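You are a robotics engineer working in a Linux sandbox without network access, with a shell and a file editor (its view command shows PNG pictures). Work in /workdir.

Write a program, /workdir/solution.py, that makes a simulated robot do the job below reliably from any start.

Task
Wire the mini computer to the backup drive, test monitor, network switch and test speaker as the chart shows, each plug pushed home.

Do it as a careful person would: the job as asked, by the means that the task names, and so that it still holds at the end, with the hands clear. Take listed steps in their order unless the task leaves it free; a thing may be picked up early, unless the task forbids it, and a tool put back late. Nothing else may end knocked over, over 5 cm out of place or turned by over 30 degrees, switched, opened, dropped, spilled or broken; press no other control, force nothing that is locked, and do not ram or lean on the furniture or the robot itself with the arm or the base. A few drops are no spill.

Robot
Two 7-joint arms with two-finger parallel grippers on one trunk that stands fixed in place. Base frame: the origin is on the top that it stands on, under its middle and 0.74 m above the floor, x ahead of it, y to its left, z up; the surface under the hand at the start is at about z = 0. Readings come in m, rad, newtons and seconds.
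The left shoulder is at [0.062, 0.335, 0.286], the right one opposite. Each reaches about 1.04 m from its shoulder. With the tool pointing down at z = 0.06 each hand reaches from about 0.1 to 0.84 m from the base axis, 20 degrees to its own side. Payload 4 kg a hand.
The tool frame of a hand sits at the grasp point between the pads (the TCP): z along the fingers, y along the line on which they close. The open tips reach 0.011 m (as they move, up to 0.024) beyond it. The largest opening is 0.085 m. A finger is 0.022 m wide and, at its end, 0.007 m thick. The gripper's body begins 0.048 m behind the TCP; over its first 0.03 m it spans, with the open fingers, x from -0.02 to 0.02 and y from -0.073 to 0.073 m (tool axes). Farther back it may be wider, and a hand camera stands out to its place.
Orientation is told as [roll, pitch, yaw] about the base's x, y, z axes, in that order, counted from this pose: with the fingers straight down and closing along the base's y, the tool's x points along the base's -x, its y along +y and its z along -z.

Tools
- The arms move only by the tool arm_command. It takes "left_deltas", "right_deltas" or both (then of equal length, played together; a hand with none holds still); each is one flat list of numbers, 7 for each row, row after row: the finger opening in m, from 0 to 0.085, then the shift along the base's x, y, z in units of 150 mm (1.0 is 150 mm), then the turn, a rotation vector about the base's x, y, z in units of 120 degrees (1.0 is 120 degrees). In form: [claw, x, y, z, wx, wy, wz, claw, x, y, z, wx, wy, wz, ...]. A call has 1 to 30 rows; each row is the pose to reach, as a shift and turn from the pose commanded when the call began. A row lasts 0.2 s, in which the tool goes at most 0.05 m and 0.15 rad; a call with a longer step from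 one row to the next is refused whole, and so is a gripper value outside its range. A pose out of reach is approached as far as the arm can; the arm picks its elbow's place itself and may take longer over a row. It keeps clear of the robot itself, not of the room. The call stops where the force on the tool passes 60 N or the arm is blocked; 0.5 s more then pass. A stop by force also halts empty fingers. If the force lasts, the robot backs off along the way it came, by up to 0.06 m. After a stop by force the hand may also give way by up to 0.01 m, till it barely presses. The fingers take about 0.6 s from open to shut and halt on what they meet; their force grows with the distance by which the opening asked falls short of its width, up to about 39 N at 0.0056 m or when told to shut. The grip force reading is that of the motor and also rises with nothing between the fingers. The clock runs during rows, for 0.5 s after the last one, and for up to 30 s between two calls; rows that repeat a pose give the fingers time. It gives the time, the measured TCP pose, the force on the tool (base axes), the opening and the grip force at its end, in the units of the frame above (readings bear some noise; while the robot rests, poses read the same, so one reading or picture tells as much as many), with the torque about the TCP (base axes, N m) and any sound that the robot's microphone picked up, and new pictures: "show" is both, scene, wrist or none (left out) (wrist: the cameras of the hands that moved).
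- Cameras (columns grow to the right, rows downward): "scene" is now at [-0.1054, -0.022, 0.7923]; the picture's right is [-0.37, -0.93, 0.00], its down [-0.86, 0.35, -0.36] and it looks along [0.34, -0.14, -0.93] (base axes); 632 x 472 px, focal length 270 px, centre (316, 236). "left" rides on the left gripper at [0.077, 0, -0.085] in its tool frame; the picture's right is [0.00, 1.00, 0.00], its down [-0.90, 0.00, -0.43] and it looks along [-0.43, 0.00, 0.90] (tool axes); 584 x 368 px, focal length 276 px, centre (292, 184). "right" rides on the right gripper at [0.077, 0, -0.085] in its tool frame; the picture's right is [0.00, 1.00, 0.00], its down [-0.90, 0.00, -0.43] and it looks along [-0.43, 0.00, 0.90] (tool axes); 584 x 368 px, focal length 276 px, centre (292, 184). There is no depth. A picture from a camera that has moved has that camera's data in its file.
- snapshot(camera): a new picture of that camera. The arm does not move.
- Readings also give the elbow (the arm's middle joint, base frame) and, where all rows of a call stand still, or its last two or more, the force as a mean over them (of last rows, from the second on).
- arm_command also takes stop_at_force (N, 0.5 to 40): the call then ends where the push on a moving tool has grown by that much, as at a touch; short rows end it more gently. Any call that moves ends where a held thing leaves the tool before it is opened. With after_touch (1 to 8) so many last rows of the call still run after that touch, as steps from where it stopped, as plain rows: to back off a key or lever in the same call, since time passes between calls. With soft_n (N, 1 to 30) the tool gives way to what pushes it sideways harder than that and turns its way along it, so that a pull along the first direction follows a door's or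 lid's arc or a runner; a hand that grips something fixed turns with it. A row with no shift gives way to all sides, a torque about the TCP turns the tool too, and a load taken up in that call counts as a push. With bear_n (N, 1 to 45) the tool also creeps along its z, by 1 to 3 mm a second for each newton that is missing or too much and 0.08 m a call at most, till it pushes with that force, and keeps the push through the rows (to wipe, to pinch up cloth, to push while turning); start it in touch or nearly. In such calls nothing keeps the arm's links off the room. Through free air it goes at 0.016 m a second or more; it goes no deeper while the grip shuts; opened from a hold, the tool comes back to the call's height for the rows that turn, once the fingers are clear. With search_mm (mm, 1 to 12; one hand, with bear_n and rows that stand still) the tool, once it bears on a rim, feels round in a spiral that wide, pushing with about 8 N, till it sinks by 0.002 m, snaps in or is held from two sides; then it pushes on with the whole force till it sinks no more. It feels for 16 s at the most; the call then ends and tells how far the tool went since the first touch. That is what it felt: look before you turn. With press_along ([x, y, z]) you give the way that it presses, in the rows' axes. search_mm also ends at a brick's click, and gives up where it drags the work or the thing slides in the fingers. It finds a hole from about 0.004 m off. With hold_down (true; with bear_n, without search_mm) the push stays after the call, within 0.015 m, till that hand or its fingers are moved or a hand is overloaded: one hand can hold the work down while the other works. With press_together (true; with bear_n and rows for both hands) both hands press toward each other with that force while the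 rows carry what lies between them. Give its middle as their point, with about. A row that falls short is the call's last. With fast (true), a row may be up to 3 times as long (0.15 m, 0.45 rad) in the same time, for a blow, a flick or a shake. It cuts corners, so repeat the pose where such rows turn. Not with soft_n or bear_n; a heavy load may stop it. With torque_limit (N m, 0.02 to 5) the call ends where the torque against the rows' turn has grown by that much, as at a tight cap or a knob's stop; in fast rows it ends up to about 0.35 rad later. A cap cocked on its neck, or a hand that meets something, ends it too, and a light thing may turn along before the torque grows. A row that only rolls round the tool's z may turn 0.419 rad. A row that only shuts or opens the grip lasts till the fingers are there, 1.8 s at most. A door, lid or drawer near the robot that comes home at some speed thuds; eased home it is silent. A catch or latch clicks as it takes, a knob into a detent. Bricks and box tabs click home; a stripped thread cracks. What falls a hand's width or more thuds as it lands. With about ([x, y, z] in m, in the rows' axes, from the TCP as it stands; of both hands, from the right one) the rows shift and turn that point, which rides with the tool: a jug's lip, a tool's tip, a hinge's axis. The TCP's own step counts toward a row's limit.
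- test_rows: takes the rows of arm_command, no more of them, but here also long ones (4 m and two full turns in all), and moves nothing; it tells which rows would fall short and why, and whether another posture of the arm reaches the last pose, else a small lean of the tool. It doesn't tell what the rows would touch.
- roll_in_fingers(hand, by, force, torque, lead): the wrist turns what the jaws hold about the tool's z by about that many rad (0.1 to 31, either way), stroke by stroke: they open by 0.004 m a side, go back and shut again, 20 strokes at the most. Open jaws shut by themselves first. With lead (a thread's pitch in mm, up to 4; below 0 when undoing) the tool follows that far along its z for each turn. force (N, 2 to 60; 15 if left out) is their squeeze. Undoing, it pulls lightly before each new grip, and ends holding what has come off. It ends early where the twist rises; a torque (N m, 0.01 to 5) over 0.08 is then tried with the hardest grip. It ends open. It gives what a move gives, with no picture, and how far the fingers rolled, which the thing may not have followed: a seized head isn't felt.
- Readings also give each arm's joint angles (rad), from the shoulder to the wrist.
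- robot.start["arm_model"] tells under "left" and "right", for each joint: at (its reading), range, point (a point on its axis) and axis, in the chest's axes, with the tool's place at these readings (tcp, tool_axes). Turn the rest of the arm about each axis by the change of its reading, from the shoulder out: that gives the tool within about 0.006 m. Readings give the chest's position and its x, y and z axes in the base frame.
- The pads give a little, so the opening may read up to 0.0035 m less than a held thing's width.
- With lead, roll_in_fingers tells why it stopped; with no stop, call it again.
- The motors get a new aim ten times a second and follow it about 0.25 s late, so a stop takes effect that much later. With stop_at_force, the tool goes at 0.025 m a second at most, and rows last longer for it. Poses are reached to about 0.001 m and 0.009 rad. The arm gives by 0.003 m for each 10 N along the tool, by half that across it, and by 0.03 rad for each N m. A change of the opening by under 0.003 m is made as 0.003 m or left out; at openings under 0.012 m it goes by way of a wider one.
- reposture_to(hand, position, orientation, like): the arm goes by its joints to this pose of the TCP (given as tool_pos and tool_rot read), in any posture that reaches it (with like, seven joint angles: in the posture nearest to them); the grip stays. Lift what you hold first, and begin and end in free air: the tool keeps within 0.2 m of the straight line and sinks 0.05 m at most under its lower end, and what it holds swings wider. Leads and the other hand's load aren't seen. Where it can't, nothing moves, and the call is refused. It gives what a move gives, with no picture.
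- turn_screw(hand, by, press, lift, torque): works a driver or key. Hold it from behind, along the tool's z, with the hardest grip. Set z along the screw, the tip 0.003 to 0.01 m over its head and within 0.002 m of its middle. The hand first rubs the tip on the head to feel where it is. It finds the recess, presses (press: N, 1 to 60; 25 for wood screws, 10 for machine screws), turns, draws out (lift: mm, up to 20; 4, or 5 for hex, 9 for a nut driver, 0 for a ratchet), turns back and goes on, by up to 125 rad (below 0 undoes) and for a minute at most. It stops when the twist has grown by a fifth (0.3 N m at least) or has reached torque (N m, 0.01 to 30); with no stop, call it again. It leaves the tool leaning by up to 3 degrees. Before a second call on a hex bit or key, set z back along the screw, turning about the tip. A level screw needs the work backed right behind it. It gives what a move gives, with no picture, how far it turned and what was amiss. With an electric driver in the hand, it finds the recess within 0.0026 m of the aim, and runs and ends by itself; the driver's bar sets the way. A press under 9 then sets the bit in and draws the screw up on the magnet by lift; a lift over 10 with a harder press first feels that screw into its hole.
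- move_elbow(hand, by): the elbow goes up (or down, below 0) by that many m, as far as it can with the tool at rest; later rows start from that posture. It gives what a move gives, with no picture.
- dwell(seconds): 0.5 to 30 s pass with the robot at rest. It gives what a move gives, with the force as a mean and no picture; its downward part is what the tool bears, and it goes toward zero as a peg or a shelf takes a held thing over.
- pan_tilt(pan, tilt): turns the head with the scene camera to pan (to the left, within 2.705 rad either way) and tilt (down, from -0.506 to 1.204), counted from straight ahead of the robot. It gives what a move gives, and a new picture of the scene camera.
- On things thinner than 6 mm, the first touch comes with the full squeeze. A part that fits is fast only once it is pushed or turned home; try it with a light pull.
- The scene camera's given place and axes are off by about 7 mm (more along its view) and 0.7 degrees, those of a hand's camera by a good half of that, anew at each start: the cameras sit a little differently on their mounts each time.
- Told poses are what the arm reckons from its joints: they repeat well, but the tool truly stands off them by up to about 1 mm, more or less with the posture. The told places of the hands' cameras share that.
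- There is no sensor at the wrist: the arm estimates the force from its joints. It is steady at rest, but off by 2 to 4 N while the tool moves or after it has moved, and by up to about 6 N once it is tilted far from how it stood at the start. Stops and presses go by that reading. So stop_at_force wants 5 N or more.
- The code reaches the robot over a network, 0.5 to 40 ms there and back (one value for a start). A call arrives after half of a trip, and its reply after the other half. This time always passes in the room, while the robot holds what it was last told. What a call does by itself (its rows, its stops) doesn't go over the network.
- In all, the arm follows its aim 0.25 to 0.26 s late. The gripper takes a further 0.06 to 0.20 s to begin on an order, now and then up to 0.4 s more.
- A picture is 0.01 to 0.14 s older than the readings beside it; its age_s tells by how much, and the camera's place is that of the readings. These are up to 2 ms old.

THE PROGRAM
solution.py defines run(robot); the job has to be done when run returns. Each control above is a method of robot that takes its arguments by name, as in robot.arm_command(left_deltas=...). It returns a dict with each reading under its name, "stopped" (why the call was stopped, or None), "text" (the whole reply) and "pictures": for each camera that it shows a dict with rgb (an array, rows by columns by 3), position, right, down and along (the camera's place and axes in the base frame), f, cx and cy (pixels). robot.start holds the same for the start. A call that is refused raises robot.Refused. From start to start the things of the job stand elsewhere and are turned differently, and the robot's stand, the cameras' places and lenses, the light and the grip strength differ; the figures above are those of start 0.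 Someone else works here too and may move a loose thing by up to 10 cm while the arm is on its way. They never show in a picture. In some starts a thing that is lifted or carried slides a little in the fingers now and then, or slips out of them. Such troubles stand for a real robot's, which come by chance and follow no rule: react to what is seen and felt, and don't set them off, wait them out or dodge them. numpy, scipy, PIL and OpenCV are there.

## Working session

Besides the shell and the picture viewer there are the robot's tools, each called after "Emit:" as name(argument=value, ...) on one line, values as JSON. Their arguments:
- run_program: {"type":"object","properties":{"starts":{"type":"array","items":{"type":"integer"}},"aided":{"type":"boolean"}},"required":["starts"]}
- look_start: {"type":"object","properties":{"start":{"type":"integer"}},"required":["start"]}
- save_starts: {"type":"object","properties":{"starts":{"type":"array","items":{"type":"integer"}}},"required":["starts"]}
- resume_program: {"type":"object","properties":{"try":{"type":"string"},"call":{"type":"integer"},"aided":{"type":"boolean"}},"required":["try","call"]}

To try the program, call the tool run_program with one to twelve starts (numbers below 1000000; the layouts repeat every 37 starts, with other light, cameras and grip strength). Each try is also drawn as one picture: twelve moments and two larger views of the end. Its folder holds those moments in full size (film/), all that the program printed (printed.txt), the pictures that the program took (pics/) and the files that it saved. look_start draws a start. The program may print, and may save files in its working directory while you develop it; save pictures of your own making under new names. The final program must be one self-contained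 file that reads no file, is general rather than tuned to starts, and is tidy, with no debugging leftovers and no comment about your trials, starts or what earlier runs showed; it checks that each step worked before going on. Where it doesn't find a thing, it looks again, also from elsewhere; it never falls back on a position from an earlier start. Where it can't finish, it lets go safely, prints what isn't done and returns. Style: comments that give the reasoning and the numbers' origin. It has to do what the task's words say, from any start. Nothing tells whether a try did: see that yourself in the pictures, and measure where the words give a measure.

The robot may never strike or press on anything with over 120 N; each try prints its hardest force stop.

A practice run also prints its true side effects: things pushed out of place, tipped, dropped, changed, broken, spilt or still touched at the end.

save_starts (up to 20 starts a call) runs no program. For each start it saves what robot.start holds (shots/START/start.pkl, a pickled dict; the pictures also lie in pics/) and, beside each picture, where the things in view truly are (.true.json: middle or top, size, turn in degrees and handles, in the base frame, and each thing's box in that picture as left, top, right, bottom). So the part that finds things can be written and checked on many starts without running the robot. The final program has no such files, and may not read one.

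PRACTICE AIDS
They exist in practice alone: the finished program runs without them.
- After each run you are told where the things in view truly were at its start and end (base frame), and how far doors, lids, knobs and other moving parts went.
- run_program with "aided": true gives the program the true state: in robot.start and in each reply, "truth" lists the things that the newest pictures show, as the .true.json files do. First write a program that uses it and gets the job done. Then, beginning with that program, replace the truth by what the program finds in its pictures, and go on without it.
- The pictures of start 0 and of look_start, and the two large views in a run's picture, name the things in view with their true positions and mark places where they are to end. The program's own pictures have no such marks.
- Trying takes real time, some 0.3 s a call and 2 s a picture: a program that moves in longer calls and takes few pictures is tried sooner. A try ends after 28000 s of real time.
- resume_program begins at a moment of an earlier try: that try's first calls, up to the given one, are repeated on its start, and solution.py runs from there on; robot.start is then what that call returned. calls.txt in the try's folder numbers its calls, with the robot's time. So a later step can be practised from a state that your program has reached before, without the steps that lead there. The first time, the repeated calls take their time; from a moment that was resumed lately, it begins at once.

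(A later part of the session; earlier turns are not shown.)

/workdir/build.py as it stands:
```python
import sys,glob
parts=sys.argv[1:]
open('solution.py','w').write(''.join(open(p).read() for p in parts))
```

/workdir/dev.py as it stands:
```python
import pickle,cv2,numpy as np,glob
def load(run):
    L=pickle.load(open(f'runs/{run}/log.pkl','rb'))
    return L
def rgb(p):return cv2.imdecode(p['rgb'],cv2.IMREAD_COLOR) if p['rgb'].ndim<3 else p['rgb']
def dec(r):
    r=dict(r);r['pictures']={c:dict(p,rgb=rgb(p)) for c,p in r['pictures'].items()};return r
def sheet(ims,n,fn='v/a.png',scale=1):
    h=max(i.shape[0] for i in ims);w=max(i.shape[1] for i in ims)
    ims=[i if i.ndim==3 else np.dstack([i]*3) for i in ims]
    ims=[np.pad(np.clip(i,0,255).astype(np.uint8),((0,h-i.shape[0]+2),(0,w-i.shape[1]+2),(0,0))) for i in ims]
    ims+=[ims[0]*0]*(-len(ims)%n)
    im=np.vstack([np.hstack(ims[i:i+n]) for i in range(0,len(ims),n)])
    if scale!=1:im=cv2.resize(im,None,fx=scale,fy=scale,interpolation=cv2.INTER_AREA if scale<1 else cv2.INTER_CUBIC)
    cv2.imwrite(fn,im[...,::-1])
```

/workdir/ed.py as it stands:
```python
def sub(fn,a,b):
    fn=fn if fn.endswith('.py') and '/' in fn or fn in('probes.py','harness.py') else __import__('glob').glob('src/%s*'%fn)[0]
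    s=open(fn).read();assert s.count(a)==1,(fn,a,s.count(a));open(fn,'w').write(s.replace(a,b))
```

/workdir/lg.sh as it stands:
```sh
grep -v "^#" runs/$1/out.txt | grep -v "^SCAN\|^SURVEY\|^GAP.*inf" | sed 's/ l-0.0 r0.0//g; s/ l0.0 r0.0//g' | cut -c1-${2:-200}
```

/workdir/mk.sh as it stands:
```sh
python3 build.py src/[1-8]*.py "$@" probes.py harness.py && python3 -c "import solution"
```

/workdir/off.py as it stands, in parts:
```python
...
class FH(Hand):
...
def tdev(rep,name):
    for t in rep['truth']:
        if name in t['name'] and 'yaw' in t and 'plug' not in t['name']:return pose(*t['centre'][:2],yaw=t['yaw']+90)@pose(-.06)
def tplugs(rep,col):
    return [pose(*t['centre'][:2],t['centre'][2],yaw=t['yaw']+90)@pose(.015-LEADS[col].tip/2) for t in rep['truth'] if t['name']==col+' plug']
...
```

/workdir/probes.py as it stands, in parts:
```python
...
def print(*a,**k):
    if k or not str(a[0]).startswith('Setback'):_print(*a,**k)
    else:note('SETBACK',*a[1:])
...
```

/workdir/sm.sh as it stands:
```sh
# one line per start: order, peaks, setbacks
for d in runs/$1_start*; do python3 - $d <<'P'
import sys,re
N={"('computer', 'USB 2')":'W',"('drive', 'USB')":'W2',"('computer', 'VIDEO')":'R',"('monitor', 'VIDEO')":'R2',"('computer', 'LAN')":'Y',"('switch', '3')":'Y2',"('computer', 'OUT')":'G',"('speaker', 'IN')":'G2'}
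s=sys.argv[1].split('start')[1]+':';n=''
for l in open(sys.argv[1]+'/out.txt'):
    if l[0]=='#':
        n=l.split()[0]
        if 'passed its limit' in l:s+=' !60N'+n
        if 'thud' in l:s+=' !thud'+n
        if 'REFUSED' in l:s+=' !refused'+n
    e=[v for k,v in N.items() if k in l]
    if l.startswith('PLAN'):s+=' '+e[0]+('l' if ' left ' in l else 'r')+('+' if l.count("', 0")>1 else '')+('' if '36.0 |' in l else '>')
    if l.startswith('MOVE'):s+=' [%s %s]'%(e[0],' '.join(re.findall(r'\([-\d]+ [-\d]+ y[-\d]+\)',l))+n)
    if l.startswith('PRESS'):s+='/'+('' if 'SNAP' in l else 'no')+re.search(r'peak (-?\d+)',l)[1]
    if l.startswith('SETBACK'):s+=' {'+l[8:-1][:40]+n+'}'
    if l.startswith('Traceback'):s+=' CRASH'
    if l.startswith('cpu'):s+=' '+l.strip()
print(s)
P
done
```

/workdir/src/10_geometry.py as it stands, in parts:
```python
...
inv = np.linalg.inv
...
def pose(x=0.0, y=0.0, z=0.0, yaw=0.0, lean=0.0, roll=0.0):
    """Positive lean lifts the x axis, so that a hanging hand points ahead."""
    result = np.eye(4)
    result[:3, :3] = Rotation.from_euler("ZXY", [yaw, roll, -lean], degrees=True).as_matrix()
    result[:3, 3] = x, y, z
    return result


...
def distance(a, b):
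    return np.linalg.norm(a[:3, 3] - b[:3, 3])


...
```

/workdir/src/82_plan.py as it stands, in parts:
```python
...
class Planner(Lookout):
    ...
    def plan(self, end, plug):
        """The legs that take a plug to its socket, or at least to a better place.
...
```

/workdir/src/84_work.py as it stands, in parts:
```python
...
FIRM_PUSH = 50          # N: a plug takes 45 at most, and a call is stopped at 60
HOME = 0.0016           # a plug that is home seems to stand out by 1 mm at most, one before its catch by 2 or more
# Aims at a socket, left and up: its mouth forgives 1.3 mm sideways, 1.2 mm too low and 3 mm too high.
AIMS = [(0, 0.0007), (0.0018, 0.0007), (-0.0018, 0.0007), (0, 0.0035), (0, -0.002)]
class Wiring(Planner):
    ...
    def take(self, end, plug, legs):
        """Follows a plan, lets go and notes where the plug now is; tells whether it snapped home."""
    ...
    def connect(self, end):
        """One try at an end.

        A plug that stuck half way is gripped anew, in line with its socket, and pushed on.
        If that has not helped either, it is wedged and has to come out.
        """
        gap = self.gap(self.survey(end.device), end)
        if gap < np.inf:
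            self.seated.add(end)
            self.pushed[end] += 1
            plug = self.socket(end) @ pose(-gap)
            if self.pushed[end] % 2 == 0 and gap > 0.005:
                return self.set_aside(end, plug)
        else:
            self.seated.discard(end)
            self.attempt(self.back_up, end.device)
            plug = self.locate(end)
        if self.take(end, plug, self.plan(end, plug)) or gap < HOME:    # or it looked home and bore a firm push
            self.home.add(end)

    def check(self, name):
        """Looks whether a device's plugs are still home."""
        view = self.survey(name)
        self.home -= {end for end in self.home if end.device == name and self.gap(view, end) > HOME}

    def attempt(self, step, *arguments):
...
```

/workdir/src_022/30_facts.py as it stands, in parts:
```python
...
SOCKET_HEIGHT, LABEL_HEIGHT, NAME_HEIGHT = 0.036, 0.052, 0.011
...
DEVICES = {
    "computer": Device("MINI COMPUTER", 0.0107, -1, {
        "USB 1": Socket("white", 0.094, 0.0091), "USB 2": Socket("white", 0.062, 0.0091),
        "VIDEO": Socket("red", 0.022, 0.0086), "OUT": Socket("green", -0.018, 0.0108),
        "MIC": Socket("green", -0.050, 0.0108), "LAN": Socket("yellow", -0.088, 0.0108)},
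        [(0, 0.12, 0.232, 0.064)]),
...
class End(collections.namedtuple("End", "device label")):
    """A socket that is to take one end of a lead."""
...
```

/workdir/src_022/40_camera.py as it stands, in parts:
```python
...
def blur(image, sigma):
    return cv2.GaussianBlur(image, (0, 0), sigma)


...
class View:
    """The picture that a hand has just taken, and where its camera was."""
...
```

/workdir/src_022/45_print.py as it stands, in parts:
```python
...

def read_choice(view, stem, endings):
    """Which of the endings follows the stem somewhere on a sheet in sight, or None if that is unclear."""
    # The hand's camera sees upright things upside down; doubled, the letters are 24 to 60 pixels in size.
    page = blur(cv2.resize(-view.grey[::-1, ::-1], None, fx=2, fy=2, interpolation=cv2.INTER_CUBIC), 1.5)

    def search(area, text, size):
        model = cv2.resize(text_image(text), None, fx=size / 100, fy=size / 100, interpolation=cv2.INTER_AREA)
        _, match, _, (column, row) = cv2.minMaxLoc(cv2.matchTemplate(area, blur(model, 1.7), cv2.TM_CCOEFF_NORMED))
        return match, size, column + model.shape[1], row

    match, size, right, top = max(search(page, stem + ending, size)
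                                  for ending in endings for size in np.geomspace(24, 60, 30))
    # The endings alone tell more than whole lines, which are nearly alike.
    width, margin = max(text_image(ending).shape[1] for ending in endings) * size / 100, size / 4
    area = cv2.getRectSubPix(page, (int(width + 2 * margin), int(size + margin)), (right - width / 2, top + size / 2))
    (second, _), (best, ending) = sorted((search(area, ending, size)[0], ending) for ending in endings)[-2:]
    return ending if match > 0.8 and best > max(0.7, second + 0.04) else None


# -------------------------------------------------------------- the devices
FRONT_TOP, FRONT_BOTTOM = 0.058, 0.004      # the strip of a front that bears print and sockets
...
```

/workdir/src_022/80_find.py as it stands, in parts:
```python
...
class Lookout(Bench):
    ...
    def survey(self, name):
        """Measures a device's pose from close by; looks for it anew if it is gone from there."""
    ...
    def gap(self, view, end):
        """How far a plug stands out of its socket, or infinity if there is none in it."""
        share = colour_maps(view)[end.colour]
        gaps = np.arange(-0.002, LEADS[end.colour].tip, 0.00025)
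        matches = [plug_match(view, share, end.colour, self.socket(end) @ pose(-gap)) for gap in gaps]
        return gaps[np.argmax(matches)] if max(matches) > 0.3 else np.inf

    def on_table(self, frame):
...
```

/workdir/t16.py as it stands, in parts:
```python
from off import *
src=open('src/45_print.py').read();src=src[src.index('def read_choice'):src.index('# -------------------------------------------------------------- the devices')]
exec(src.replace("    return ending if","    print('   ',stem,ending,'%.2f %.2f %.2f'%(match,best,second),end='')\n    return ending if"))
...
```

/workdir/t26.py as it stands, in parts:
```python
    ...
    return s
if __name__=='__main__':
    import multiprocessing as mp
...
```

View /workdir/v/a.png

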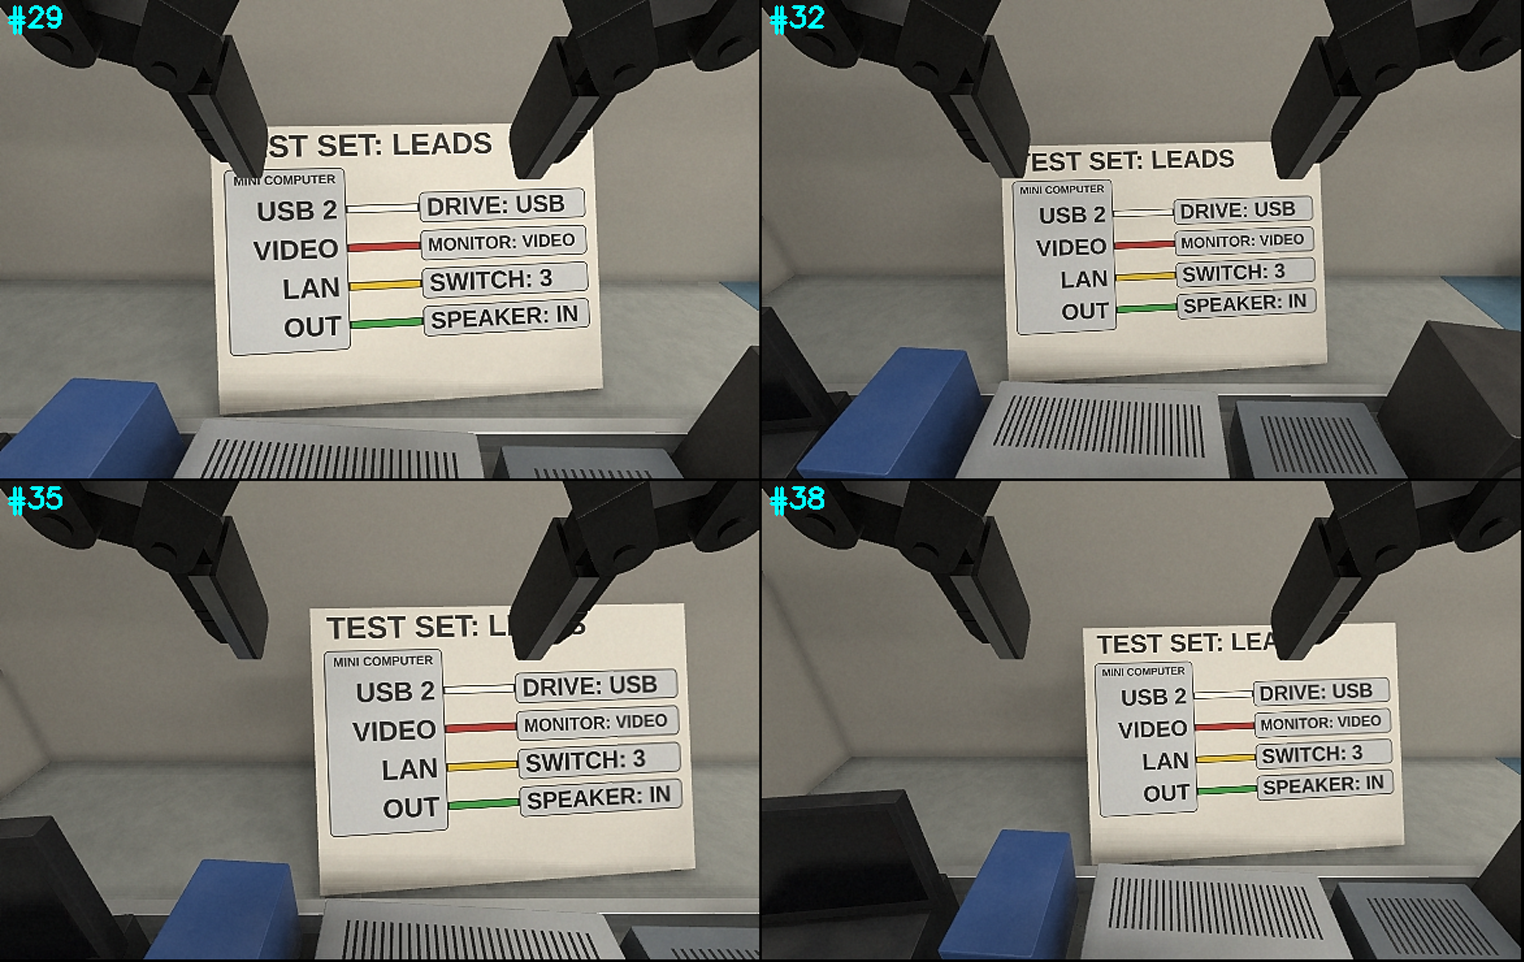

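```bash
cd /workdir && python3 - <<'E'
from off import *
last=None
for n,name,kw,r in load('023_start42'):
    if r['pictures']:
        T=r.get('truth',[])
        g=[t for t in T if t['name']=='green plug' and t['centre'][2]>.03 and t['centre'][1]>-.1]
        c=[t for t in T if 'computer' in t['name']]
        if g:
            s=(g[0]['centre'][0],g[0].get('yaw'),g[0].get('tilt'))
            if s!=last:print(n,s,c[0]['centre'][0] if c else '')
            last=s
E
sh lg.sh 023_start42 220 | grep -A4 "PLAN ('computer', 'OUT')" | grep PRESS; grep -n "stopped" runs/023_start42/out.txt | cut -c1-150 | sed -n 1,20p
```

```text
121 (0.362, -89.0, 90) 0.459
139 (0.391, -90.0, 90) 0.459
260 (0.391, -90.0, 91) 0.459
278 (0.39, -90.0, 92) 0.459
316 (0.39, -90.0, 91) 0.459
397 (0.39, -90.0, 92) 0.459
413 (0.39, -90.0, 90) 
507 (0.389, -93.0, 93) 0.459
516 (0.389, -91.0, 91) 0.459
531 (0.389, -90.0, 91) 0.459
PRESS [0.  0.7] SNAP peak 12 [0.  0.1 0.1] [-12.   1.   0.] -13.8:0 -12.4:1 -10.6:1 -8.5:3 -7.5:3 -6.1:4 -5.4:5 -4.3:7 -2.8:8 -0.6:8 0.0:12
41:#38 arm l t128 (383.7 -1.2 40.2 | y-0.7 l12.6 r0.5) F [-1.5 -0.7 -1.3] o0.0 q [0.9 0.7 0.  1.9 0.4 0.4 1.9] ey0.12  stopped in row 10 (left hand): 
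251:#206 arm l t429 (383.3 181.5 39.6 | y-0.9 l12.5 r0.5) F [-0.9 -2.6 -1.7] o0.0 q [0.6 0.5 0.1 2.3 0.5 0.1 2.1] ey0.21  stopped in row 9 (left hand)
337:#274 arm l t564 (328.6 -25.2 46.0 | y-40.4 l10.8 r0.7) F [-3.8 -0.5  5. ] o35.6 q [ 0.7  0.7 -0.4  2.   0.8  0.4  2.1] ey0.17  stopped in row 4 (l
338:SETBACK the left arm was stopped on its way
356:#288 arm l t600 (325.9 -23.4 42.6 | y-40.9 l20.9 r0.5) F [-4.3 -1.6  6.9] o28.9 q [ 1.2  0.6  0.2  2.2  0.5 -0.   2.4] ey0.11  stopped in row 5 (l
357:SETBACK the left arm was stopped on its way
370:#299 arm r t638 (380.8 335.9 39.6 | y0.1 l19.6 r-0.9) F [-0.9 -0.7  0.7] o0.0 q [ 1.3  1.3 -0.   0.6  0.4  1.2  1.8] ey0.05  stopped in row 11 (ri
428:#348 arm l t735 (382.2 -206.7 39.5 | y-0.6 l12.3 r0.9) F [-0.6 -3.  -0.3] o0.0 q [ 1.1  1.  -0.   1.2  0.3  0.9  1.8] ey0.02  stopped in row 13 (l
482:#393 arm r t821 (324.6 -19.3 38.7 | y-41.6 l41.0 r0.8) F [-0.8  0.8  6. ] o28.9 q [1.3 0.9 0.  1.8 0.8 1.  0.5] ey-0.02  stopped in row 5 (right h
483:SETBACK the right arm was stopped on its way
514:#419 arm l t903 (374.0 -363.0 36.3 | y-0.3 l26.9 r-15.0) F [-2.3 -3.  -0.6] o0.0 q [ 1.3  1.1 -0.   1.   0.6  0.7  1.4] ey-0.03  stopped in row 14
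526:#430 arm l t930 (380.3 -346.1 39.3 | y-1.5 l21.9 r-15.3) F [-1.1 -0.6  0.1] o0.0 q [1.2 1.1 0.  1.1 0.4 0.7 1.6] ey-0.02  stopped in row 16 (left 
```

```bash
cd /workdir && cat > t28.py <<'E'
from off import *
import re,sys
R=collections.defaultdict(list)
for run in sorted(os.path.basename(p) for p in glob.glob('runs/02[0-9]_*')):
    L=load(run);byn={n:r for n,name,kw,r in L};n=0
    for l in open(f'runs/{run}/out.txt'):
        if l[0]=='#':n=int(l.split()[0][1:])
        m=re.match(r"GAP \('(\w+)', '([\w ]+)'\) ([-\d.]+)",l)
        if m:
            e=End(m[1],m[2]);r=byn[n];D=tdev(r,e.device)
            if D is None:continue
            S=D@pose(0,DEVICES[e.device].sockets[e.label].left,SOCKET_HEIGHT)
            P=min(tplugs(r,e.colour),key=lambda p:distance(p,S),default=None)
            if P is None:continue
            R[e].append((float(m[3]),-(inv(S)@P)[0,3]*1000,run))
for e,v in R.items():
    g=np.array([x[:2] for x in v]);print(tuple(e),len(g),'meas pct',np.percentile(g[:,0],[0,10,50,90,100]),'true',np.percentile(g[:,1],[0,10,50,90,100]).round(1),[(x[2][2:],x[0],round(x[1],1)) for x in v if x[0]>.6 or x[1]>1.3][:6])
E
python3 t28.py
```

```text
('computer', 'VIDEO') 25 meas pct [-1.   -0.5  -0.25 -0.1   1.25] true [0.5 0.5 0.5 0.5 0.5] [('1_start6', 1.25, np.float64(0.5))]
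('computer', 'LAN') 29 meas pct [-0.5  -0.5  -0.25  0.    0.25] true [-0.5  0.5  0.5  0.5  0.5] []
('computer', 'OUT') 29 meas pct [-0.5  -0.5  -0.25  0.    1.25] true [-0. -0.  0.  0.  2.] [('3_start42', 1.0, np.float64(1.0)), ('3_start42', 1.25, np.float64(2.0))]
('computer', 'USB 2') 29 meas pct [-0.25  0.    0.25  1.    1.25] true [0.5 0.5 0.5 0.5 0.5] [('1_start2', 1.25, np.float64(0.5)), ('1_start6', 1.25, np.float64(0.5)), ('3_start42', 1.0, np.float64(0.5)), ('3_start42', 1.0, np.float64(0.5))]
('drive', 'USB') 29 meas pct [-0.25 -0.25  0.    0.5   0.75] true [-0.5  0.5  0.5  0.5  0.5] [('3_start42', 0.75, np.float64(0.5))]
('monitor', 'VIDEO') 29 meas pct [-1.75 -1.5  -1.   -0.7  -0.5 ] true [0.2 0.4 0.5 0.5 0.5] []
('switch', '3') 29 meas pct [-1.5  -1.5  -1.25 -0.95 -0.75] true [-0.5 -0.5  0.5  0.5  0.5] []
('speaker', 'IN') 23 meas pct [-2.   -2.   -1.75 -1.25 -0.75] true [-0.  0.  0. -0.  0.] []
```

```bash
cd /workdir && python3 - <<'E'
from ed import sub
sub('45','''def read_choice(view, stem, endings):
    """Which of the endings follows the stem somewhere on a sheet in sight, or None if that is unclear."""
    # The hand's camera sees upright things upside down; doubled, the letters are 24 to 60 pixels in size.
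    page = blur(cv2.resize(-view.grey[::-1, ::-1], None, fx=2, fy=2, interpolation=cv2.INTER_CUBIC), 1.5)

    def search(area, text, size):''','''def read_choice(view, stem, endings):
    """Which of the endings follows the stem somewhere on a sheet in sight, or None if that is unclear."""
    # The hand's camera sees upright things upside down; doubled, the letters are 24 to 60 pixels in size.
    page = blur(cv2.resize(-view.grey[::-1, ::-1], None, fx=2, fy=2, interpolation=cv2.INTER_CUBIC), 1.5)
    for slant in (0, 0.04, -0.04, 0.08, -0.08):     # the lines of a turned sheet rise or fall
        shear = np.array([[1, 0, 0], [slant, 1, -slant * page.shape[1] / 2]], float)
        level = cv2.warpAffine(page, shear, page.shape[::-1], borderMode=cv2.BORDER_REPLICATE)
        if ending := read_level(level, stem, endings):
            return ending
    return None


def read_level(page, stem, endings):
    def search(area, text, size):''')
sub('45','return ending if match > 0.8 and','return ending if match > 0.75 and')
sub('80','''        return gaps[np.argmax(matches)] if max(matches) > 0.3 else np.inf
''','''        # Before a dark front a colour spreads by a pixel and a half; white fades into a light one.
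        seeming = -0.0005 if end.colour == "white" else 0.0013 * (DEVICES[end.device].ink > 0)
        return gaps[np.argmax(matches)] + seeming if max(matches) > 0.3 else np.inf
''')
sub('84','''HOME = 0.0016           # a plug that is home seems to stand out by 1 mm at most, one before its catch by 2 or more
''','''FLUSH = 0.0008          # by this much a plug that is home may seem to stand out
LATCHED = 0.0018        # one that has not passed its catch stands out by 3 mm or more
''')
sub('84','''        if self.take(end, plug, self.plan(end, plug)) or gap < HOME:    # or it looked home and bore a firm push
            self.home.add(end)

    def check(self, name):
        """Looks whether a device's plugs are still home."""
        view = self.survey(name)
        self.home -= {end for end in self.home if end.device == name and self.gap(view, end) > HOME}
''','''        snapped = self.take(end, plug, self.plan(end, plug))
        if snapped or end in self.seated and self.looks_home(self.survey(end.device), end):
            self.home.add(end)

    def looks_home(self, view, end):
        """A plug that seems to stand out a little has the benefit of the doubt once it has been pushed again."""
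        return self.gap(view, end) < (LATCHED if self.pushed[end] else FLUSH)

    def check(self, name):
        """Looks whether a device's plugs are still home: a tug at a cable may have drawn one back."""
        view = self.survey(name)
        self.home -= {end for end in self.home if end.device == name and not self.looks_home(view, end)}
''')
E
cat > t27.py <<'E'
from off import *
import sys,time
src=open('src/45_print.py').read();src=src[src.index('def read_choice'):src.index('# -------------------------------------------------------------- the devices')]
LOG=[]
exec(src.replace("    return ending if","    LOG.append((stem+ending,match,best,second))\n    return ending if"))
def one(run):
    L=[(n,r) for n,name,kw,r in load(run) if r['pictures']]
    c=[r for n,r in L if r.get('tag')=='chart'] or [r for n,r in L if n==29]
    v=View(FH(c[0]));s=run
    for T in (('USB ','12'),('',['OUT','MIC']),('SWITCH: ','1234')):
        LOG.clear();e=read_choice(v,*T);s+=' | %s x%d %.2f %.2f %.2f'%(e,len(LOG),*LOG[-1][1:])
    # a picture without the chart, and a word that is not on it
    LOG.clear();e=read_choice(View(FH(L[5][1])),'',['OUT','MIC']);s+=' || %s %.2f'%(e,max(x[1] for x in LOG))
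    LOG.clear();e=read_choice(v,'USB ','14');s+=' %s %.2f'%(e,max(x[1] for x in LOG))
    return s
if __name__=='__main__':
    import multiprocessing as mp
    for s in mp.Pool(2).map(one,sorted(os.path.basename(p) for p in glob.glob('runs/02[023]_*'))):print(s)
E
time python3 t27.py
```

```text
020_start10 | 2 x1 0.91 0.90 0.55 | OUT x1 0.96 0.96 0.41 | 3 x1 0.87 0.94 0.69 || OUT 0.87 None 0.86
020_start12 | 2 x1 0.92 0.87 0.56 | OUT x1 0.95 0.95 0.42 | 3 x1 0.91 0.94 0.72 || MIC 0.77 None 0.87
020_start13 | 2 x1 0.92 0.88 0.59 | OUT x1 0.94 0.94 0.42 | 3 x1 0.84 0.95 0.72 || None 0.72 None 0.87
020_start14 | 2 x1 0.95 0.94 0.65 | OUT x1 0.97 0.97 0.42 | 3 x1 0.93 0.95 0.76 || MIC 0.76 None 0.90
020_start15 | 2 x1 0.92 0.94 0.64 | OUT x1 0.96 0.97 0.42 | 3 x1 0.89 0.96 0.75 || MIC 0.77 None 0.89
020_start16 | 2 x1 0.92 0.91 0.61 | OUT x1 0.94 0.94 0.40 | 3 x1 0.82 0.93 0.70 || None 0.74 None 0.88
020_start17 | 2 x1 0.93 0.92 0.62 | OUT x1 0.96 0.96 0.41 | 3 x1 0.93 0.95 0.72 || MIC 0.77 None 0.88
020_start19 | 2 x1 0.92 0.90 0.58 | OUT x1 0.96 0.96 0.41 | 3 x1 0.88 0.95 0.71 || MIC 0.79 None 0.88
020_start4 | 2 x1 0.95 0.94 0.66 | OUT x1 0.97 0.97 0.43 | 3 x1 0.92 0.96 0.78 || MIC 0.77 None 0.90
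020_start9 | 2 x1 0.91 0.92 0.62 | OUT x1 0.94 0.94 0.41 | 3 x1 0.82 0.94 0.72 || MIC 0.77 None 0.87
022_start14 | 2 x1 0.96 0.93 0.64 | OUT x1 0.97 0.97 0.44 | 3 x1 0.94 0.96 0.76 || MIC 0.80 None 0.90
022_start15 | 2 x1 0.92 0.93 0.63 | OUT x1 0.96 0.97 0.42 | 3 x1 0.89 0.96 0.74 || MIC 0.77 None 0.88
022_start19 | 2 x1 0.91 0.93 0.63 | OUT x1 0.96 0.96 0.39 | 3 x1 0.87 0.95 0.70 || MIC 0.80 None 0.88
023_start37 | 2 x1 0.89 0.93 0.64 | OUT x1 0.90 0.90 0.39 | 3 x2 0.90 0.94 0.73 || MIC 0.75 None 0.89
023_start38 | 2 x1 0.95 0.91 0.62 | OUT x1 0.97 0.97 0.46 | 3 x1 0.91 0.96 0.77 || MIC 0.77 None 0.90
023_start40 | 2 x1 0.93 0.92 0.62 | OUT x1 0.96 0.97 0.40 | 3 x1 0.90 0.94 0.73 || MIC 0.76 None 0.88
023_start42 | 2 x1 0.92 0.90 0.56 | OUT x1 0.95 0.95 0.42 | 3 x1 0.88 0.95 0.70 || MIC 0.79 None 0.87
023_start44 | 2 x1 0.92 0.90 0.59 | OUT x1 0.95 0.96 0.40 | 3 x1 0.92 0.94 0.72 || MIC 0.76 None 0.86
023_start45 | 2 x1 0.92 0.87 0.55 | OUT x1 0.95 0.95 0.40 | 3 x1 0.91 0.95 0.72 || MIC 0.79 None 0.86
023_start48 | 2 x1 0.93 0.88 0.59 | OUT x1 0.97 0.96 0.43 | 3 x1 0.91 0.97 0.75 || MIC 0.78 None 0.87
023_start55 | 2 x1 0.92 0.90 0.59 | OUT x1 0.96 0.96 0.42 | 3 x1 0.91 0.94 0.74 || MIC 0.76 None 0.88
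real	2m15.919s
user	3m40.421s
sys	0m32.156s
```

```bash
cd /workdir && sed -i 's/return ending if match > 0.75 and/return ending if match > 0.8 and/' src/45_print.py && sh mk.sh
```

```text
(no output)
```

Emit:
run_program(starts=[37,42,51,54,41,47,49,53], aided=true)

```text
start 37: the program ran to its end; ended at 1012 s after 482 calls; force stops 0; side effects: none; picture: runs/024_start37/film.png
truly, at the start (base frame, m): white usb lead middle [0.235, 0.106, 0.003]; white plug middle [0.256, 0.016, 0.006], turned -127.0 degrees; white plug middle [0.328, 0.112, 0.006], turned -127.0 degrees; red video lead middle [0.185, 0.13, 0.003]; red plug middle [0.314, -0.01, 0.006], turned -83.0 degrees; red plug middle [0.273, 0.3, 0.006], turned -83.0 degrees; yellow network lead middle [0.201, -0.213, 0.003]; yellow plug middle [0.285, -0.155, 0.007], turned -99.0 degrees; yellow plug middle [0.264, -0.293, 0.007], turned -99.0 degrees; green audio lead middle [0.2, -0.273, 0.003]; green plug middle [0.29, -0.092, 0.006], turned -83.0 degrees; green plug middle [0.332, -0.426, 0.006], turned -83.0 degrees; test speaker middle [0.447, -0.402, 0.075], turned -101.0 degrees; backup drive middle [0.454, 0.125, 0.055], turned -94.0 degrees; network switch middle [0.428, -0.254, 0.031], turned -91.0 degrees; mini computer middle [0.446, -0.052, 0.032], turned -93.0 degrees
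truly, at the end (base frame, m): white usb lead middle [0.317, 0.066, 0.032]; white plug middle [0.388, 0.009, 0.036], turned -90.0 degrees; white plug middle [0.388, 0.124, 0.036], turned -90.0 degrees; red video lead middle [0.285, 0.133, 0.014]; red plug middle [0.388, -0.031, 0.036], turned -90.0 degrees; red plug middle [0.388, 0.299, 0.036], turned -90.0 degrees; yellow network lead middle [0.314, -0.206, 0.03]; yellow plug middle [0.39, -0.141, 0.036], turned -90.0 degrees; yellow plug middle [0.391, -0.271, 0.036], turned -90.0 degrees; green audio lead middle [0.279, -0.238, 0.014]; green plug middle [0.391, -0.071, 0.036], turned -90.0 degrees; green plug middle [0.391, -0.407, 0.036], turned -91.0 degrees; security module middle [0.232, -0.759, 0.019], turned -90.0 degrees; flash module middle [0.28, -0.759, 0.024], turned -90.0 degrees; network card middle [0.267, -0.697, 0.04], turned -90.0 degrees; coin cell middle [0.28, -0.809, 0.014], turned -90.0 degrees
All plugs are home.

start 42: the program ran to its end; ended at 1304 s after 607 calls; force stops 0; side effects: none; picture: runs/024_start42/film.png
truly, at the start (base frame, m): white usb lead middle [0.235, 0.15, 0.004]; white plug middle [0.272, 0.066, 0.006], turned -116.0 degrees; white plug middle [0.327, 0.175, 0.006], turned -114.0 degrees; red video lead middle [0.238, 0.198, 0.004]; red plug middle [0.354, 0.048, 0.006], turned -87.0 degrees; red plug middle [0.336, 0.36, 0.006], turned -86.0 degrees; yellow network lead middle [0.249, -0.122, 0.004]; yellow plug middle [0.331, -0.054, 0.007], turned -95.0 degrees; yellow plug middle [0.319, -0.193, 0.007], turned -95.0 degrees; green audio lead middle [0.182, -0.234, 0.003]; green plug middle [0.26, -0.048, 0.006], turned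 -79.0 degrees; green plug middle [0.324, -0.378, 0.006], turned -79.0 degrees; test speaker middle [0.448, -0.354, 0.075], turned -83.0 degrees; backup drive middle [0.458, 0.181, 0.055], turned -90.0 degrees; network switch middle [0.449, -0.204, 0.031], turned -89.0 degrees; test monitor middle [0.458, 0.334, 0.101], turned -90.0 degrees
truly, at the end (base frame, m): white usb lead middle [0.318, 0.123, 0.028]; white plug middle [0.388, 0.061, 0.036], turned -91.0 degrees; white plug middle [0.388, 0.181, 0.036], turned -90.0 degrees; red video lead middle [0.299, 0.172, 0.022]; red plug middle [0.388, 0.02, 0.036], turned -89.0 degrees; red plug middle [0.388, 0.334, 0.036], turned -90.0 degrees; yellow network lead middle [0.313, -0.159, 0.03]; yellow plug middle [0.39, -0.089, 0.036], turned -91.0 degrees; yellow plug middle [0.39, -0.221, 0.036], turned -90.0 degrees; green audio lead middle [0.275, -0.182, 0.015]; green plug middle [0.391, -0.019, 0.036], turned -90.0 degrees; green plug middle [0.391, -0.346, 0.036], turned -90.0 degrees; security module middle [0.232, -0.709, 0.019], turned -90.0 degrees; coin cell middle [0.28, -0.759, 0.014], turned -90.0 degrees; flash module middle [0.28, -0.709, 0.024], turned -90.0 degrees
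All plugs are home.

start 51: the program ran to its end; ended at 988 s after 461 calls; force stops 0; side effects: none; picture: runs/024_start51/film.png
truly, at the start (base frame, m): white usb lead middle [0.255, -0.016, 0.003]; white plug middle [0.347, -0.03, 0.006], turned -59.0 degrees; white plug middle [0.284, 0.073, 0.006], turned -58.0 degrees; red video lead middle [0.209, 0.186, 0.004]; red plug middle [0.314, 0.03, 0.006], turned -89.0 degrees; red plug middle [0.321, 0.342, 0.006], turned -90.0 degrees; yellow network lead middle [0.205, -0.129, 0.003]; yellow plug middle [0.295, -0.079, 0.007], turned -103.0 degrees; yellow plug middle [0.262, -0.215, 0.007], turned -103.0 degrees; green audio lead middle [0.176, -0.188, 0.003]; green plug middle [0.267, -0.007, 0.006], turned -82.0 degrees; green plug middle [0.308, -0.34, 0.006], turned -82.0 degrees; test speaker middle [0.456, -0.356, 0.075], turned -89.0 degrees; backup drive middle [0.458, 0.181, 0.055], turned -90.0 degrees; network switch middle [0.436, -0.222, 0.031], turned -92.0 degrees; test monitor middle [0.458, 0.334, 0.101], turned -90.0 degrees
truly, at the end (base frame, m): white usb lead middle [0.318, 0.119, 0.028]; white plug middle [0.388, 0.056, 0.036], turned -91.0 degrees; white plug middle [0.388, 0.182, 0.036], turned -90.0 degrees; red video lead middle [0.282, 0.174, 0.015]; red plug middle [0.388, 0.015, 0.036], turned -90.0 degrees; red plug middle [0.388, 0.335, 0.036], turned -90.0 degrees; yellow network lead middle [0.317, -0.167, 0.03]; yellow plug middle [0.39, -0.095, 0.036], turned -90.0 degrees; yellow plug middle [0.391, -0.239, 0.036], turned -90.0 degrees; green audio lead middle [0.279, -0.191, 0.014]; green plug middle [0.391, -0.025, 0.036], turned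 -90.0 degrees; green plug middle [0.391, -0.359, 0.036], turned -90.0 degrees; security module middle [0.232, -0.709, 0.019], turned -90.0 degrees; coin cell middle [0.28, -0.759, 0.014], turned -90.0 degrees; flash module middle [0.28, -0.709, 0.024], turned -90.0 degrees
All plugs are home.

start 54: the program ran to its end; ended at 940 s after 453 calls; force stops 0; side effects: none; picture: runs/024_start54/film.png
truly, at the start (base frame, m): white usb lead middle [0.208, 0.041, 0.003]; white plug middle [0.267, -0.031, 0.006], turned -101.0 degrees; white plug middle [0.289, 0.086, 0.006], turned -101.0 degrees; red video lead middle [0.134, 0.003, 0.003]; red plug middle [0.236, -0.158, 0.006], turned -92.0 degrees; red plug middle [0.249, 0.155, 0.006], turned -92.0 degrees; yellow network lead middle [0.257, -0.268, 0.003]; yellow plug middle [0.338, -0.206, 0.007], turned -96.0 degrees; yellow plug middle [0.324, -0.345, 0.007], turned -96.0 degrees; green audio lead middle [0.232, -0.296, 0.003]; green plug middle [0.326, -0.159, 0.006], turned -88.0 degrees; green plug middle [0.34, -0.494, 0.006], turned -88.0 degrees; backup drive middle [0.441, 0.074, 0.055], turned -93.0 degrees; test speaker middle [0.447, -0.457, 0.075], turned -96.0 degrees; network switch middle [0.447, -0.308, 0.031], turned -82.0 degrees; mini computer middle [0.458, -0.101, 0.032], turned -90.0 degrees
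truly, at the end (base frame, m): white usb lead middle [0.316, 0.016, 0.031]; white plug middle [0.388, -0.039, 0.036], turned -90.0 degrees; white plug middle [0.388, 0.073, 0.036], turned -90.0 degrees; red video lead middle [0.281, 0.077, 0.014]; red plug middle [0.388, -0.079, 0.036], turned -90.0 degrees; red plug middle [0.388, 0.234, 0.036], turned -90.0 degrees; yellow network lead middle [0.315, -0.257, 0.031]; yellow plug middle [0.39, -0.189, 0.036], turned -90.0 degrees; yellow plug middle [0.39, -0.324, 0.036], turned -90.0 degrees; green audio lead middle [0.293, -0.257, 0.015]; green plug middle [0.391, -0.119, 0.036], turned -90.0 degrees; green plug middle [0.391, -0.46, 0.036], turned -90.0 degrees; security module middle [0.232, -0.809, 0.019], turned -90.0 degrees; network card middle [0.267, -0.747, 0.04], turned -90.0 degrees; flash module middle [0.28, -0.809, 0.024], turned -90.0 degrees; coin cell middle [0.28, -0.859, 0.014], turned -90.0 degrees
All plugs are home.

start 41: the program ran to its end; ended at 1037 s after 472 calls; force stops 0; side effects: none; picture: runs/024_start41/film.png
truly, at the start (base frame, m): white usb lead middle [0.207, 0.018, 0.003]; white plug middle [0.267, -0.054, 0.006], turned -100.0 degrees; white plug middle [0.288, 0.065, 0.006], turned -100.0 degrees; red video lead middle [0.236, 0.135, 0.004]; red plug middle [0.347, -0.021, 0.006], turned -90.0 degrees; red plug middle [0.344, 0.292, 0.006], turned -90.0 degrees; yellow network lead middle [0.232, -0.175, 0.003]; yellow plug middle [0.331, -0.149, 0.007], turned -118.0 degrees; yellow plug middle [0.265, -0.272, 0.007], turned -118.0 degrees; green audio lead middle [0.162, -0.278, 0.003]; green plug middle [0.244, -0.093, 0.006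], turned -80.0 degrees; green plug middle [0.302, -0.424, 0.006], turned -80.0 degrees; test speaker middle [0.435, -0.467, 0.075], turned -101.0 degrees; wiring chart middle [0.679, -0.102, 0.133], turned -89.0 degrees; backup drive middle [0.446, 0.074, 0.055], turned -86.0 degrees; mini computer middle [0.443, -0.108, 0.032], turned -89.0 degrees
truly, at the end (base frame, m): white usb lead middle [0.318, 0.014, 0.032]; white plug middle [0.388, -0.047, 0.036], turned -90.0 degrees; white plug middle [0.388, 0.075, 0.036], turned -90.0 degrees; red video lead middle [0.283, 0.074, 0.015]; red plug middle [0.388, -0.087, 0.036], turned -91.0 degrees; red plug middle [0.388, 0.235, 0.036], turned -90.0 degrees; yellow network lead middle [0.314, -0.263, 0.03]; yellow plug middle [0.39, -0.197, 0.036], turned -91.0 degrees; yellow plug middle [0.39, -0.33, 0.036], turned -90.0 degrees; green audio lead middle [0.281, -0.295, 0.014]; green plug middle [0.391, -0.127, 0.036], turned -90.0 degrees; green plug middle [0.391, -0.472, 0.036], turned -91.0 degrees; security module middle [0.232, -0.809, 0.019], turned -90.0 degrees; network card middle [0.267, -0.747, 0.04], turned -90.0 degrees; flash module middle [0.28, -0.809, 0.024], turned -90.0 degrees; coin cell middle [0.28, -0.859, 0.014], turned -90.0 degrees
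All plugs are home.

start 47: the program ran to its end; ended at 959 s after 458 calls; force stops 0; side effects: none; picture: runs/024_start47/film.png
truly, at the start (base frame, m): white usb lead middle [0.229, 0.127, 0.005]; white plug middle [0.308, 0.077, 0.006], turned -83.0 degrees; white plug middle [0.293, 0.192, 0.006], turned -84.0 degrees; red video lead middle [0.231, 0.182, 0.004]; red plug middle [0.326, 0.022, 0.006], turned -89.0 degrees; red plug middle [0.347, 0.334, 0.006], turned -92.0 degrees; yellow network lead middle [0.224, -0.156, 0.003]; yellow plug middle [0.302, -0.09, 0.007], turned -93.0 degrees; yellow plug middle [0.295, -0.229, 0.007], turned -93.0 degrees; green audio lead middle [0.183, -0.207, 0.003]; green plug middle [0.302, -0.043, 0.006], turned -92.0 degrees; green plug middle [0.288, -0.379, 0.006], turned -92.0 degrees; backup drive middle [0.43, 0.172, 0.055], turned -87.0 degrees; test monitor middle [0.447, 0.339, 0.101], turned -90.0 degrees; network switch middle [0.44, -0.218, 0.031], turned -93.0 degrees; test speaker middle [0.45, -0.356, 0.075], turned -91.0 degrees
truly, at the end (base frame, m): white usb lead middle [0.317, 0.117, 0.029]; white plug middle [0.388, 0.061, 0.036], turned -90.0 degrees; white plug middle [0.388, 0.173, 0.037], turned -90.0 degrees; red video lead middle [0.297, 0.181, 0.02]; red plug middle [0.388, 0.021, 0.036], turned -89.0 degrees; red plug middle [0.388, 0.34, 0.036], turned -90.0 degrees; yellow network lead middle [0.317, -0.162, 0.031]; yellow plug middle [0.39, -0.09, 0.036], turned -90.0 degrees; yellow plug middle [0.39, -0.235, 0.036], turned -90.0 degrees; green audio lead middle [0.28, -0.188, 0.014]; green plug middle [0.391, -0.019, 0.036], turned -90.0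 degrees; green plug middle [0.391, -0.357, 0.036], turned -90.0 degrees; security module middle [0.232, -0.709, 0.019], turned -90.0 degrees; coin cell middle [0.28, -0.759, 0.014], turned -90.0 degrees; flash module middle [0.28, -0.709, 0.024], turned -90.0 degrees
All plugs are home.

start 49: the program ran to its end; ended at 952 s after 452 calls; force stops 0; side effects: none; picture: runs/024_start49/film.png
truly, at the start (base frame, m): white usb lead middle [0.232, 0.049, 0.003]; white plug middle [0.292, -0.023, 0.006], turned -100.0 degrees; white plug middle [0.313, 0.095, 0.006], turned -100.0 degrees; red video lead middle [0.181, 0.04, 0.003]; red plug middle [0.321, -0.09, 0.006], turned -78.0 degrees; red plug middle [0.254, 0.216, 0.006], turned -78.0 degrees; yellow network lead middle [0.218, -0.267, 0.003]; yellow plug middle [0.284, -0.189, 0.007], turned -83.0 degrees; yellow plug middle [0.301, -0.328, 0.007], turned -83.0 degrees; green audio lead middle [0.167, -0.3, 0.003]; green plug middle [0.247, -0.115, 0.006], turned -80.0 degrees; green plug middle [0.307, -0.446, 0.006], turned -80.0 degrees; test speaker middle [0.448, -0.449, 0.075], turned -97.0 degrees; wiring chart middle [0.665, -0.072, 0.133], turned -91.0 degrees; backup drive middle [0.436, 0.072, 0.055], turned -96.0 degrees; network switch middle [0.458, -0.313, 0.031], turned -90.0 degrees
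truly, at the end (base frame, m): white usb lead middle [0.318, 0.01, 0.031]; white plug middle [0.388, -0.051, 0.036], turned -90.0 degrees; white plug middle [0.388, 0.07, 0.036], turned -90.0 degrees; red video lead middle [0.284, 0.071, 0.015]; red plug middle [0.388, -0.091, 0.036], turned -90.0 degrees; red plug middle [0.388, 0.234, 0.036], turned -90.0 degrees; yellow network lead middle [0.314, -0.265, 0.03]; yellow plug middle [0.39, -0.2, 0.036], turned -90.0 degrees; yellow plug middle [0.39, -0.33, 0.036], turned -90.0 degrees; green audio lead middle [0.275, -0.288, 0.014]; green plug middle [0.391, -0.13, 0.036], turned -90.0 degrees; green plug middle [0.391, -0.452, 0.036], turned -90.0 degrees; security module middle [0.232, -0.809, 0.019], turned -90.0 degrees; network card middle [0.267, -0.747, 0.04], turned -90.0 degrees; flash module middle [0.28, -0.809, 0.024], turned -90.0 degrees; coin cell middle [0.28, -0.859, 0.014], turned -90.0 degrees
All plugs are home.

start 53: the program ran to its end; ended at 888 s after 437 calls; force stops 0; side effects: none; picture: runs/024_start53/film.png
truly, at the start (base frame, m): white usb lead middle [0.214, 0.131, 0.003]; white plug middle [0.293, 0.081, 0.006], turned -82.0 degrees; white plug middle [0.276, 0.2, 0.006], turned -82.0 degrees; red video lead middle [0.171, 0.192, 0.003]; red plug middle [0.278, 0.033, 0.006], turned -91.0 degrees; red plug middle [0.283, 0.346, 0.006], turned -91.0 degrees; yellow network lead middle [0.216, -0.166, 0.003]; yellow plug middle [0.298, -0.105, 0.007], turned -96.0 degrees; yellow plug middle [0.283, -0.244, 0.007], turned -96.0 degrees; green audio lead middle [0.177, -0.212, 0.003]; green plug middle [0.288, -0.043, 0.006], turned -90.0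 degrees; green plug middle [0.289, -0.379, 0.006], turned -90.0 degrees; backup drive middle [0.458, 0.181, 0.055], turned -90.0 degrees; test speaker middle [0.449, -0.349, 0.075], turned -94.0 degrees; test monitor middle [0.438, 0.342, 0.101], turned -99.0 degrees; mini computer middle [0.444, 0.012, 0.032], turned -87.0 degrees
truly, at the end (base frame, m): white usb lead middle [0.316, 0.127, 0.032]; white plug middle [0.388, 0.073, 0.036], turned -89.0 degrees; white plug middle [0.388, 0.182, 0.036], turned -90.0 degrees; red video lead middle [0.279, 0.185, 0.015]; red plug middle [0.388, 0.034, 0.036], turned -90.0 degrees; red plug middle [0.388, 0.338, 0.036], turned -90.0 degrees; yellow network lead middle [0.317, -0.15, 0.031]; yellow plug middle [0.391, -0.076, 0.036], turned -90.0 degrees; yellow plug middle [0.391, -0.224, 0.036], turned -90.0 degrees; green audio lead middle [0.282, -0.178, 0.014]; green plug middle [0.391, -0.006, 0.036], turned -90.0 degrees; green plug middle [0.391, -0.35, 0.036], turned -90.0 degrees; security module middle [0.232, -0.709, 0.019], turned -90.0 degrees; coin cell middle [0.28, -0.759, 0.014], turned -90.0 degrees; flash module middle [0.28, -0.709, 0.024], turned -90.0 degrees
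All plugs are home.
```

```bash
cd /workdir; sh sm.sh 024
```

```text
37: Yr/16 [R (325 -9 y7) (350 -31 y0)#111] Wr/20 W2r/13 Rr/22 R2r/15 Y2l/18 Gl/15 G2r+/19 cpu 65
41: Yl/24 Gl/17 [R (360 -21 y-0) (352 -87 y0)#164] Wl/15 W2l/16 Rl/19 R2r/22 Y2l/14 G2r+/16 cpu 63
42: Yl/15 Gl/13 [R (366 48 y4) (350 21 y0)#147] Wl/19 W2l/21 [R (389 -4 y-14) (329 -10 y-21)#245] Rl> Rl+ {the left arm was stopped on its way#274} Rl+ {the left arm was stopped on its way#288} R2r/24 Y2l/19 [R (356 -48 y-39) (325 21 y0)#384] {the right arm was stopped on its way#391} [R (356 -49 y-40) (268 -27 y-43)#395] G2l/22 Rl+ {the left arm was stopped on its way#504} Rl+/22 Gl/no51 cpu 104
47: Wl/16 W2r/39 Rr/17 R2r/17 Yr/18 Y2l/17 Gl/17 G2r> G2l/24 cpu 67
49: Wl/14 W2l/18 Yl/15 Gl+/15 Rl/16 R2r/22 Y2l/15 G2r+/19 cpu 60
51: Yr+/15 [R (326 30 y1) (200 75 y0)#124] Wr/21 Gr+/20 W2l/22 Rl/19 R2r/20 Y2l/14 G2l+/20 cpu 63
53: Wl/16 W2l/16 Rl/15 R2r/18 Yr/20 Y2l/18 Gl/17 G2l+/18 cpu 54
54: Wl/25 W2l/17 Rl/17 R2r/21 Yl/14 Y2l/17 Gl/8 G2r+/17 cpu 58
```

```bash
cd /workdir; cp -r src src_024; python3 build.py src/[1-8]*.py && python3 - <<'E'
import ast,re,collections
s=open('solution.py').read();t=ast.parse(s)
defs=[n.name for n in ast.walk(t) if isinstance(n,(ast.FunctionDef,ast.ClassDef))]
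defs+=[x.id for n in t.body if isinstance(n,ast.Assign) for tg in n.targets for x in ast.walk(tg) if isinstance(x,ast.Name)]
defs+=[(a.asname or a.name) for n in t.body if isinstance(n,(ast.Import,ast.ImportFrom)) for a in n.names]
print('unused:',[d for d in defs if len(re.findall(r'\b'+d+r'\b',s))<2])
print('lines',s.count('\n'),'long',[i for i,l in enumerate(s.split('\n'),1) if len(l)>120])
print([l.strip()[:100] for l in s.split('\n') if re.search(r'truth|open\(|pickle|print\(|start \d|run \d|debug|TODO',l)])
E
python3 -c "import solution; print('ok')"; grep -n "^# ---" -B3 solution.py | grep -v "^[0-9]*-$" | cut -c1-90 | head -40
```

```text
unused: ['run']
lines 1628 long []
['def footprint(colour, plug):', 'or narrow.crowding(plug, footprint(other.colour, self.where(other))) > 0', 'plugs = [footprint(kind, other) for kind in LEADS for other in self.loose[kind] if other is not plug', 'print("Setback:", trouble)', 'print("Not done:", ", ".join(undone) or "no lead is plugged in")', 'print("All plugs are home.")']
ok
29-    """A step did not work; the caller looks again and tries anew."""
32:# ---------------------------------------------------------------- geometry
--
102-    return fit.x, fit.fun
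105:# -------------------------------------------------------------------- arms
--
257-        self.go(tool)       # in the present posture, then
260:# ------------------------------------------------------ the things of the job
--
300-        return DEVICES[self.device].sockets[self.label].lead
303:# ----------------------------------------------------------------- pictures
--
417-    return told @ nudge(error) if np.mean(np.abs(fit.fun) < 2) > 0.85 else None
420:# ------------------------------------------------------------ reading print
--
492-    return ending if match > 0.8 and best > max(0.7, second + 0.04) else None
495:# -------------------------------------------------------------- the devices
--
573-    return max((fit_front(view, name, frame, **prior) for frame in distinct), key=lamb
576:# ---------------------------------------------------------------- the plugs
--
721-    return shifts[match[leans == 0].argmax()], leans[match.max(1).argmax()]
724:# ----------------------------------------------------- moving about the bench
--
858-        raise Setback(f"the {hand.side} camera does not show the pads clearly")
861:# ----------------------------------------------------------- ways to hold a plug
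--
931-    return [pose(z=HOVER) @ stops[0], *stops]
934:# ------------------------------------------------------------ finding things
--
1080-        return self.plug_for(end)
1083:# ------------------------------------------------------------------ planning
--
1305-    return legs
1308:# ------------------------------------------------------------------ the work
```

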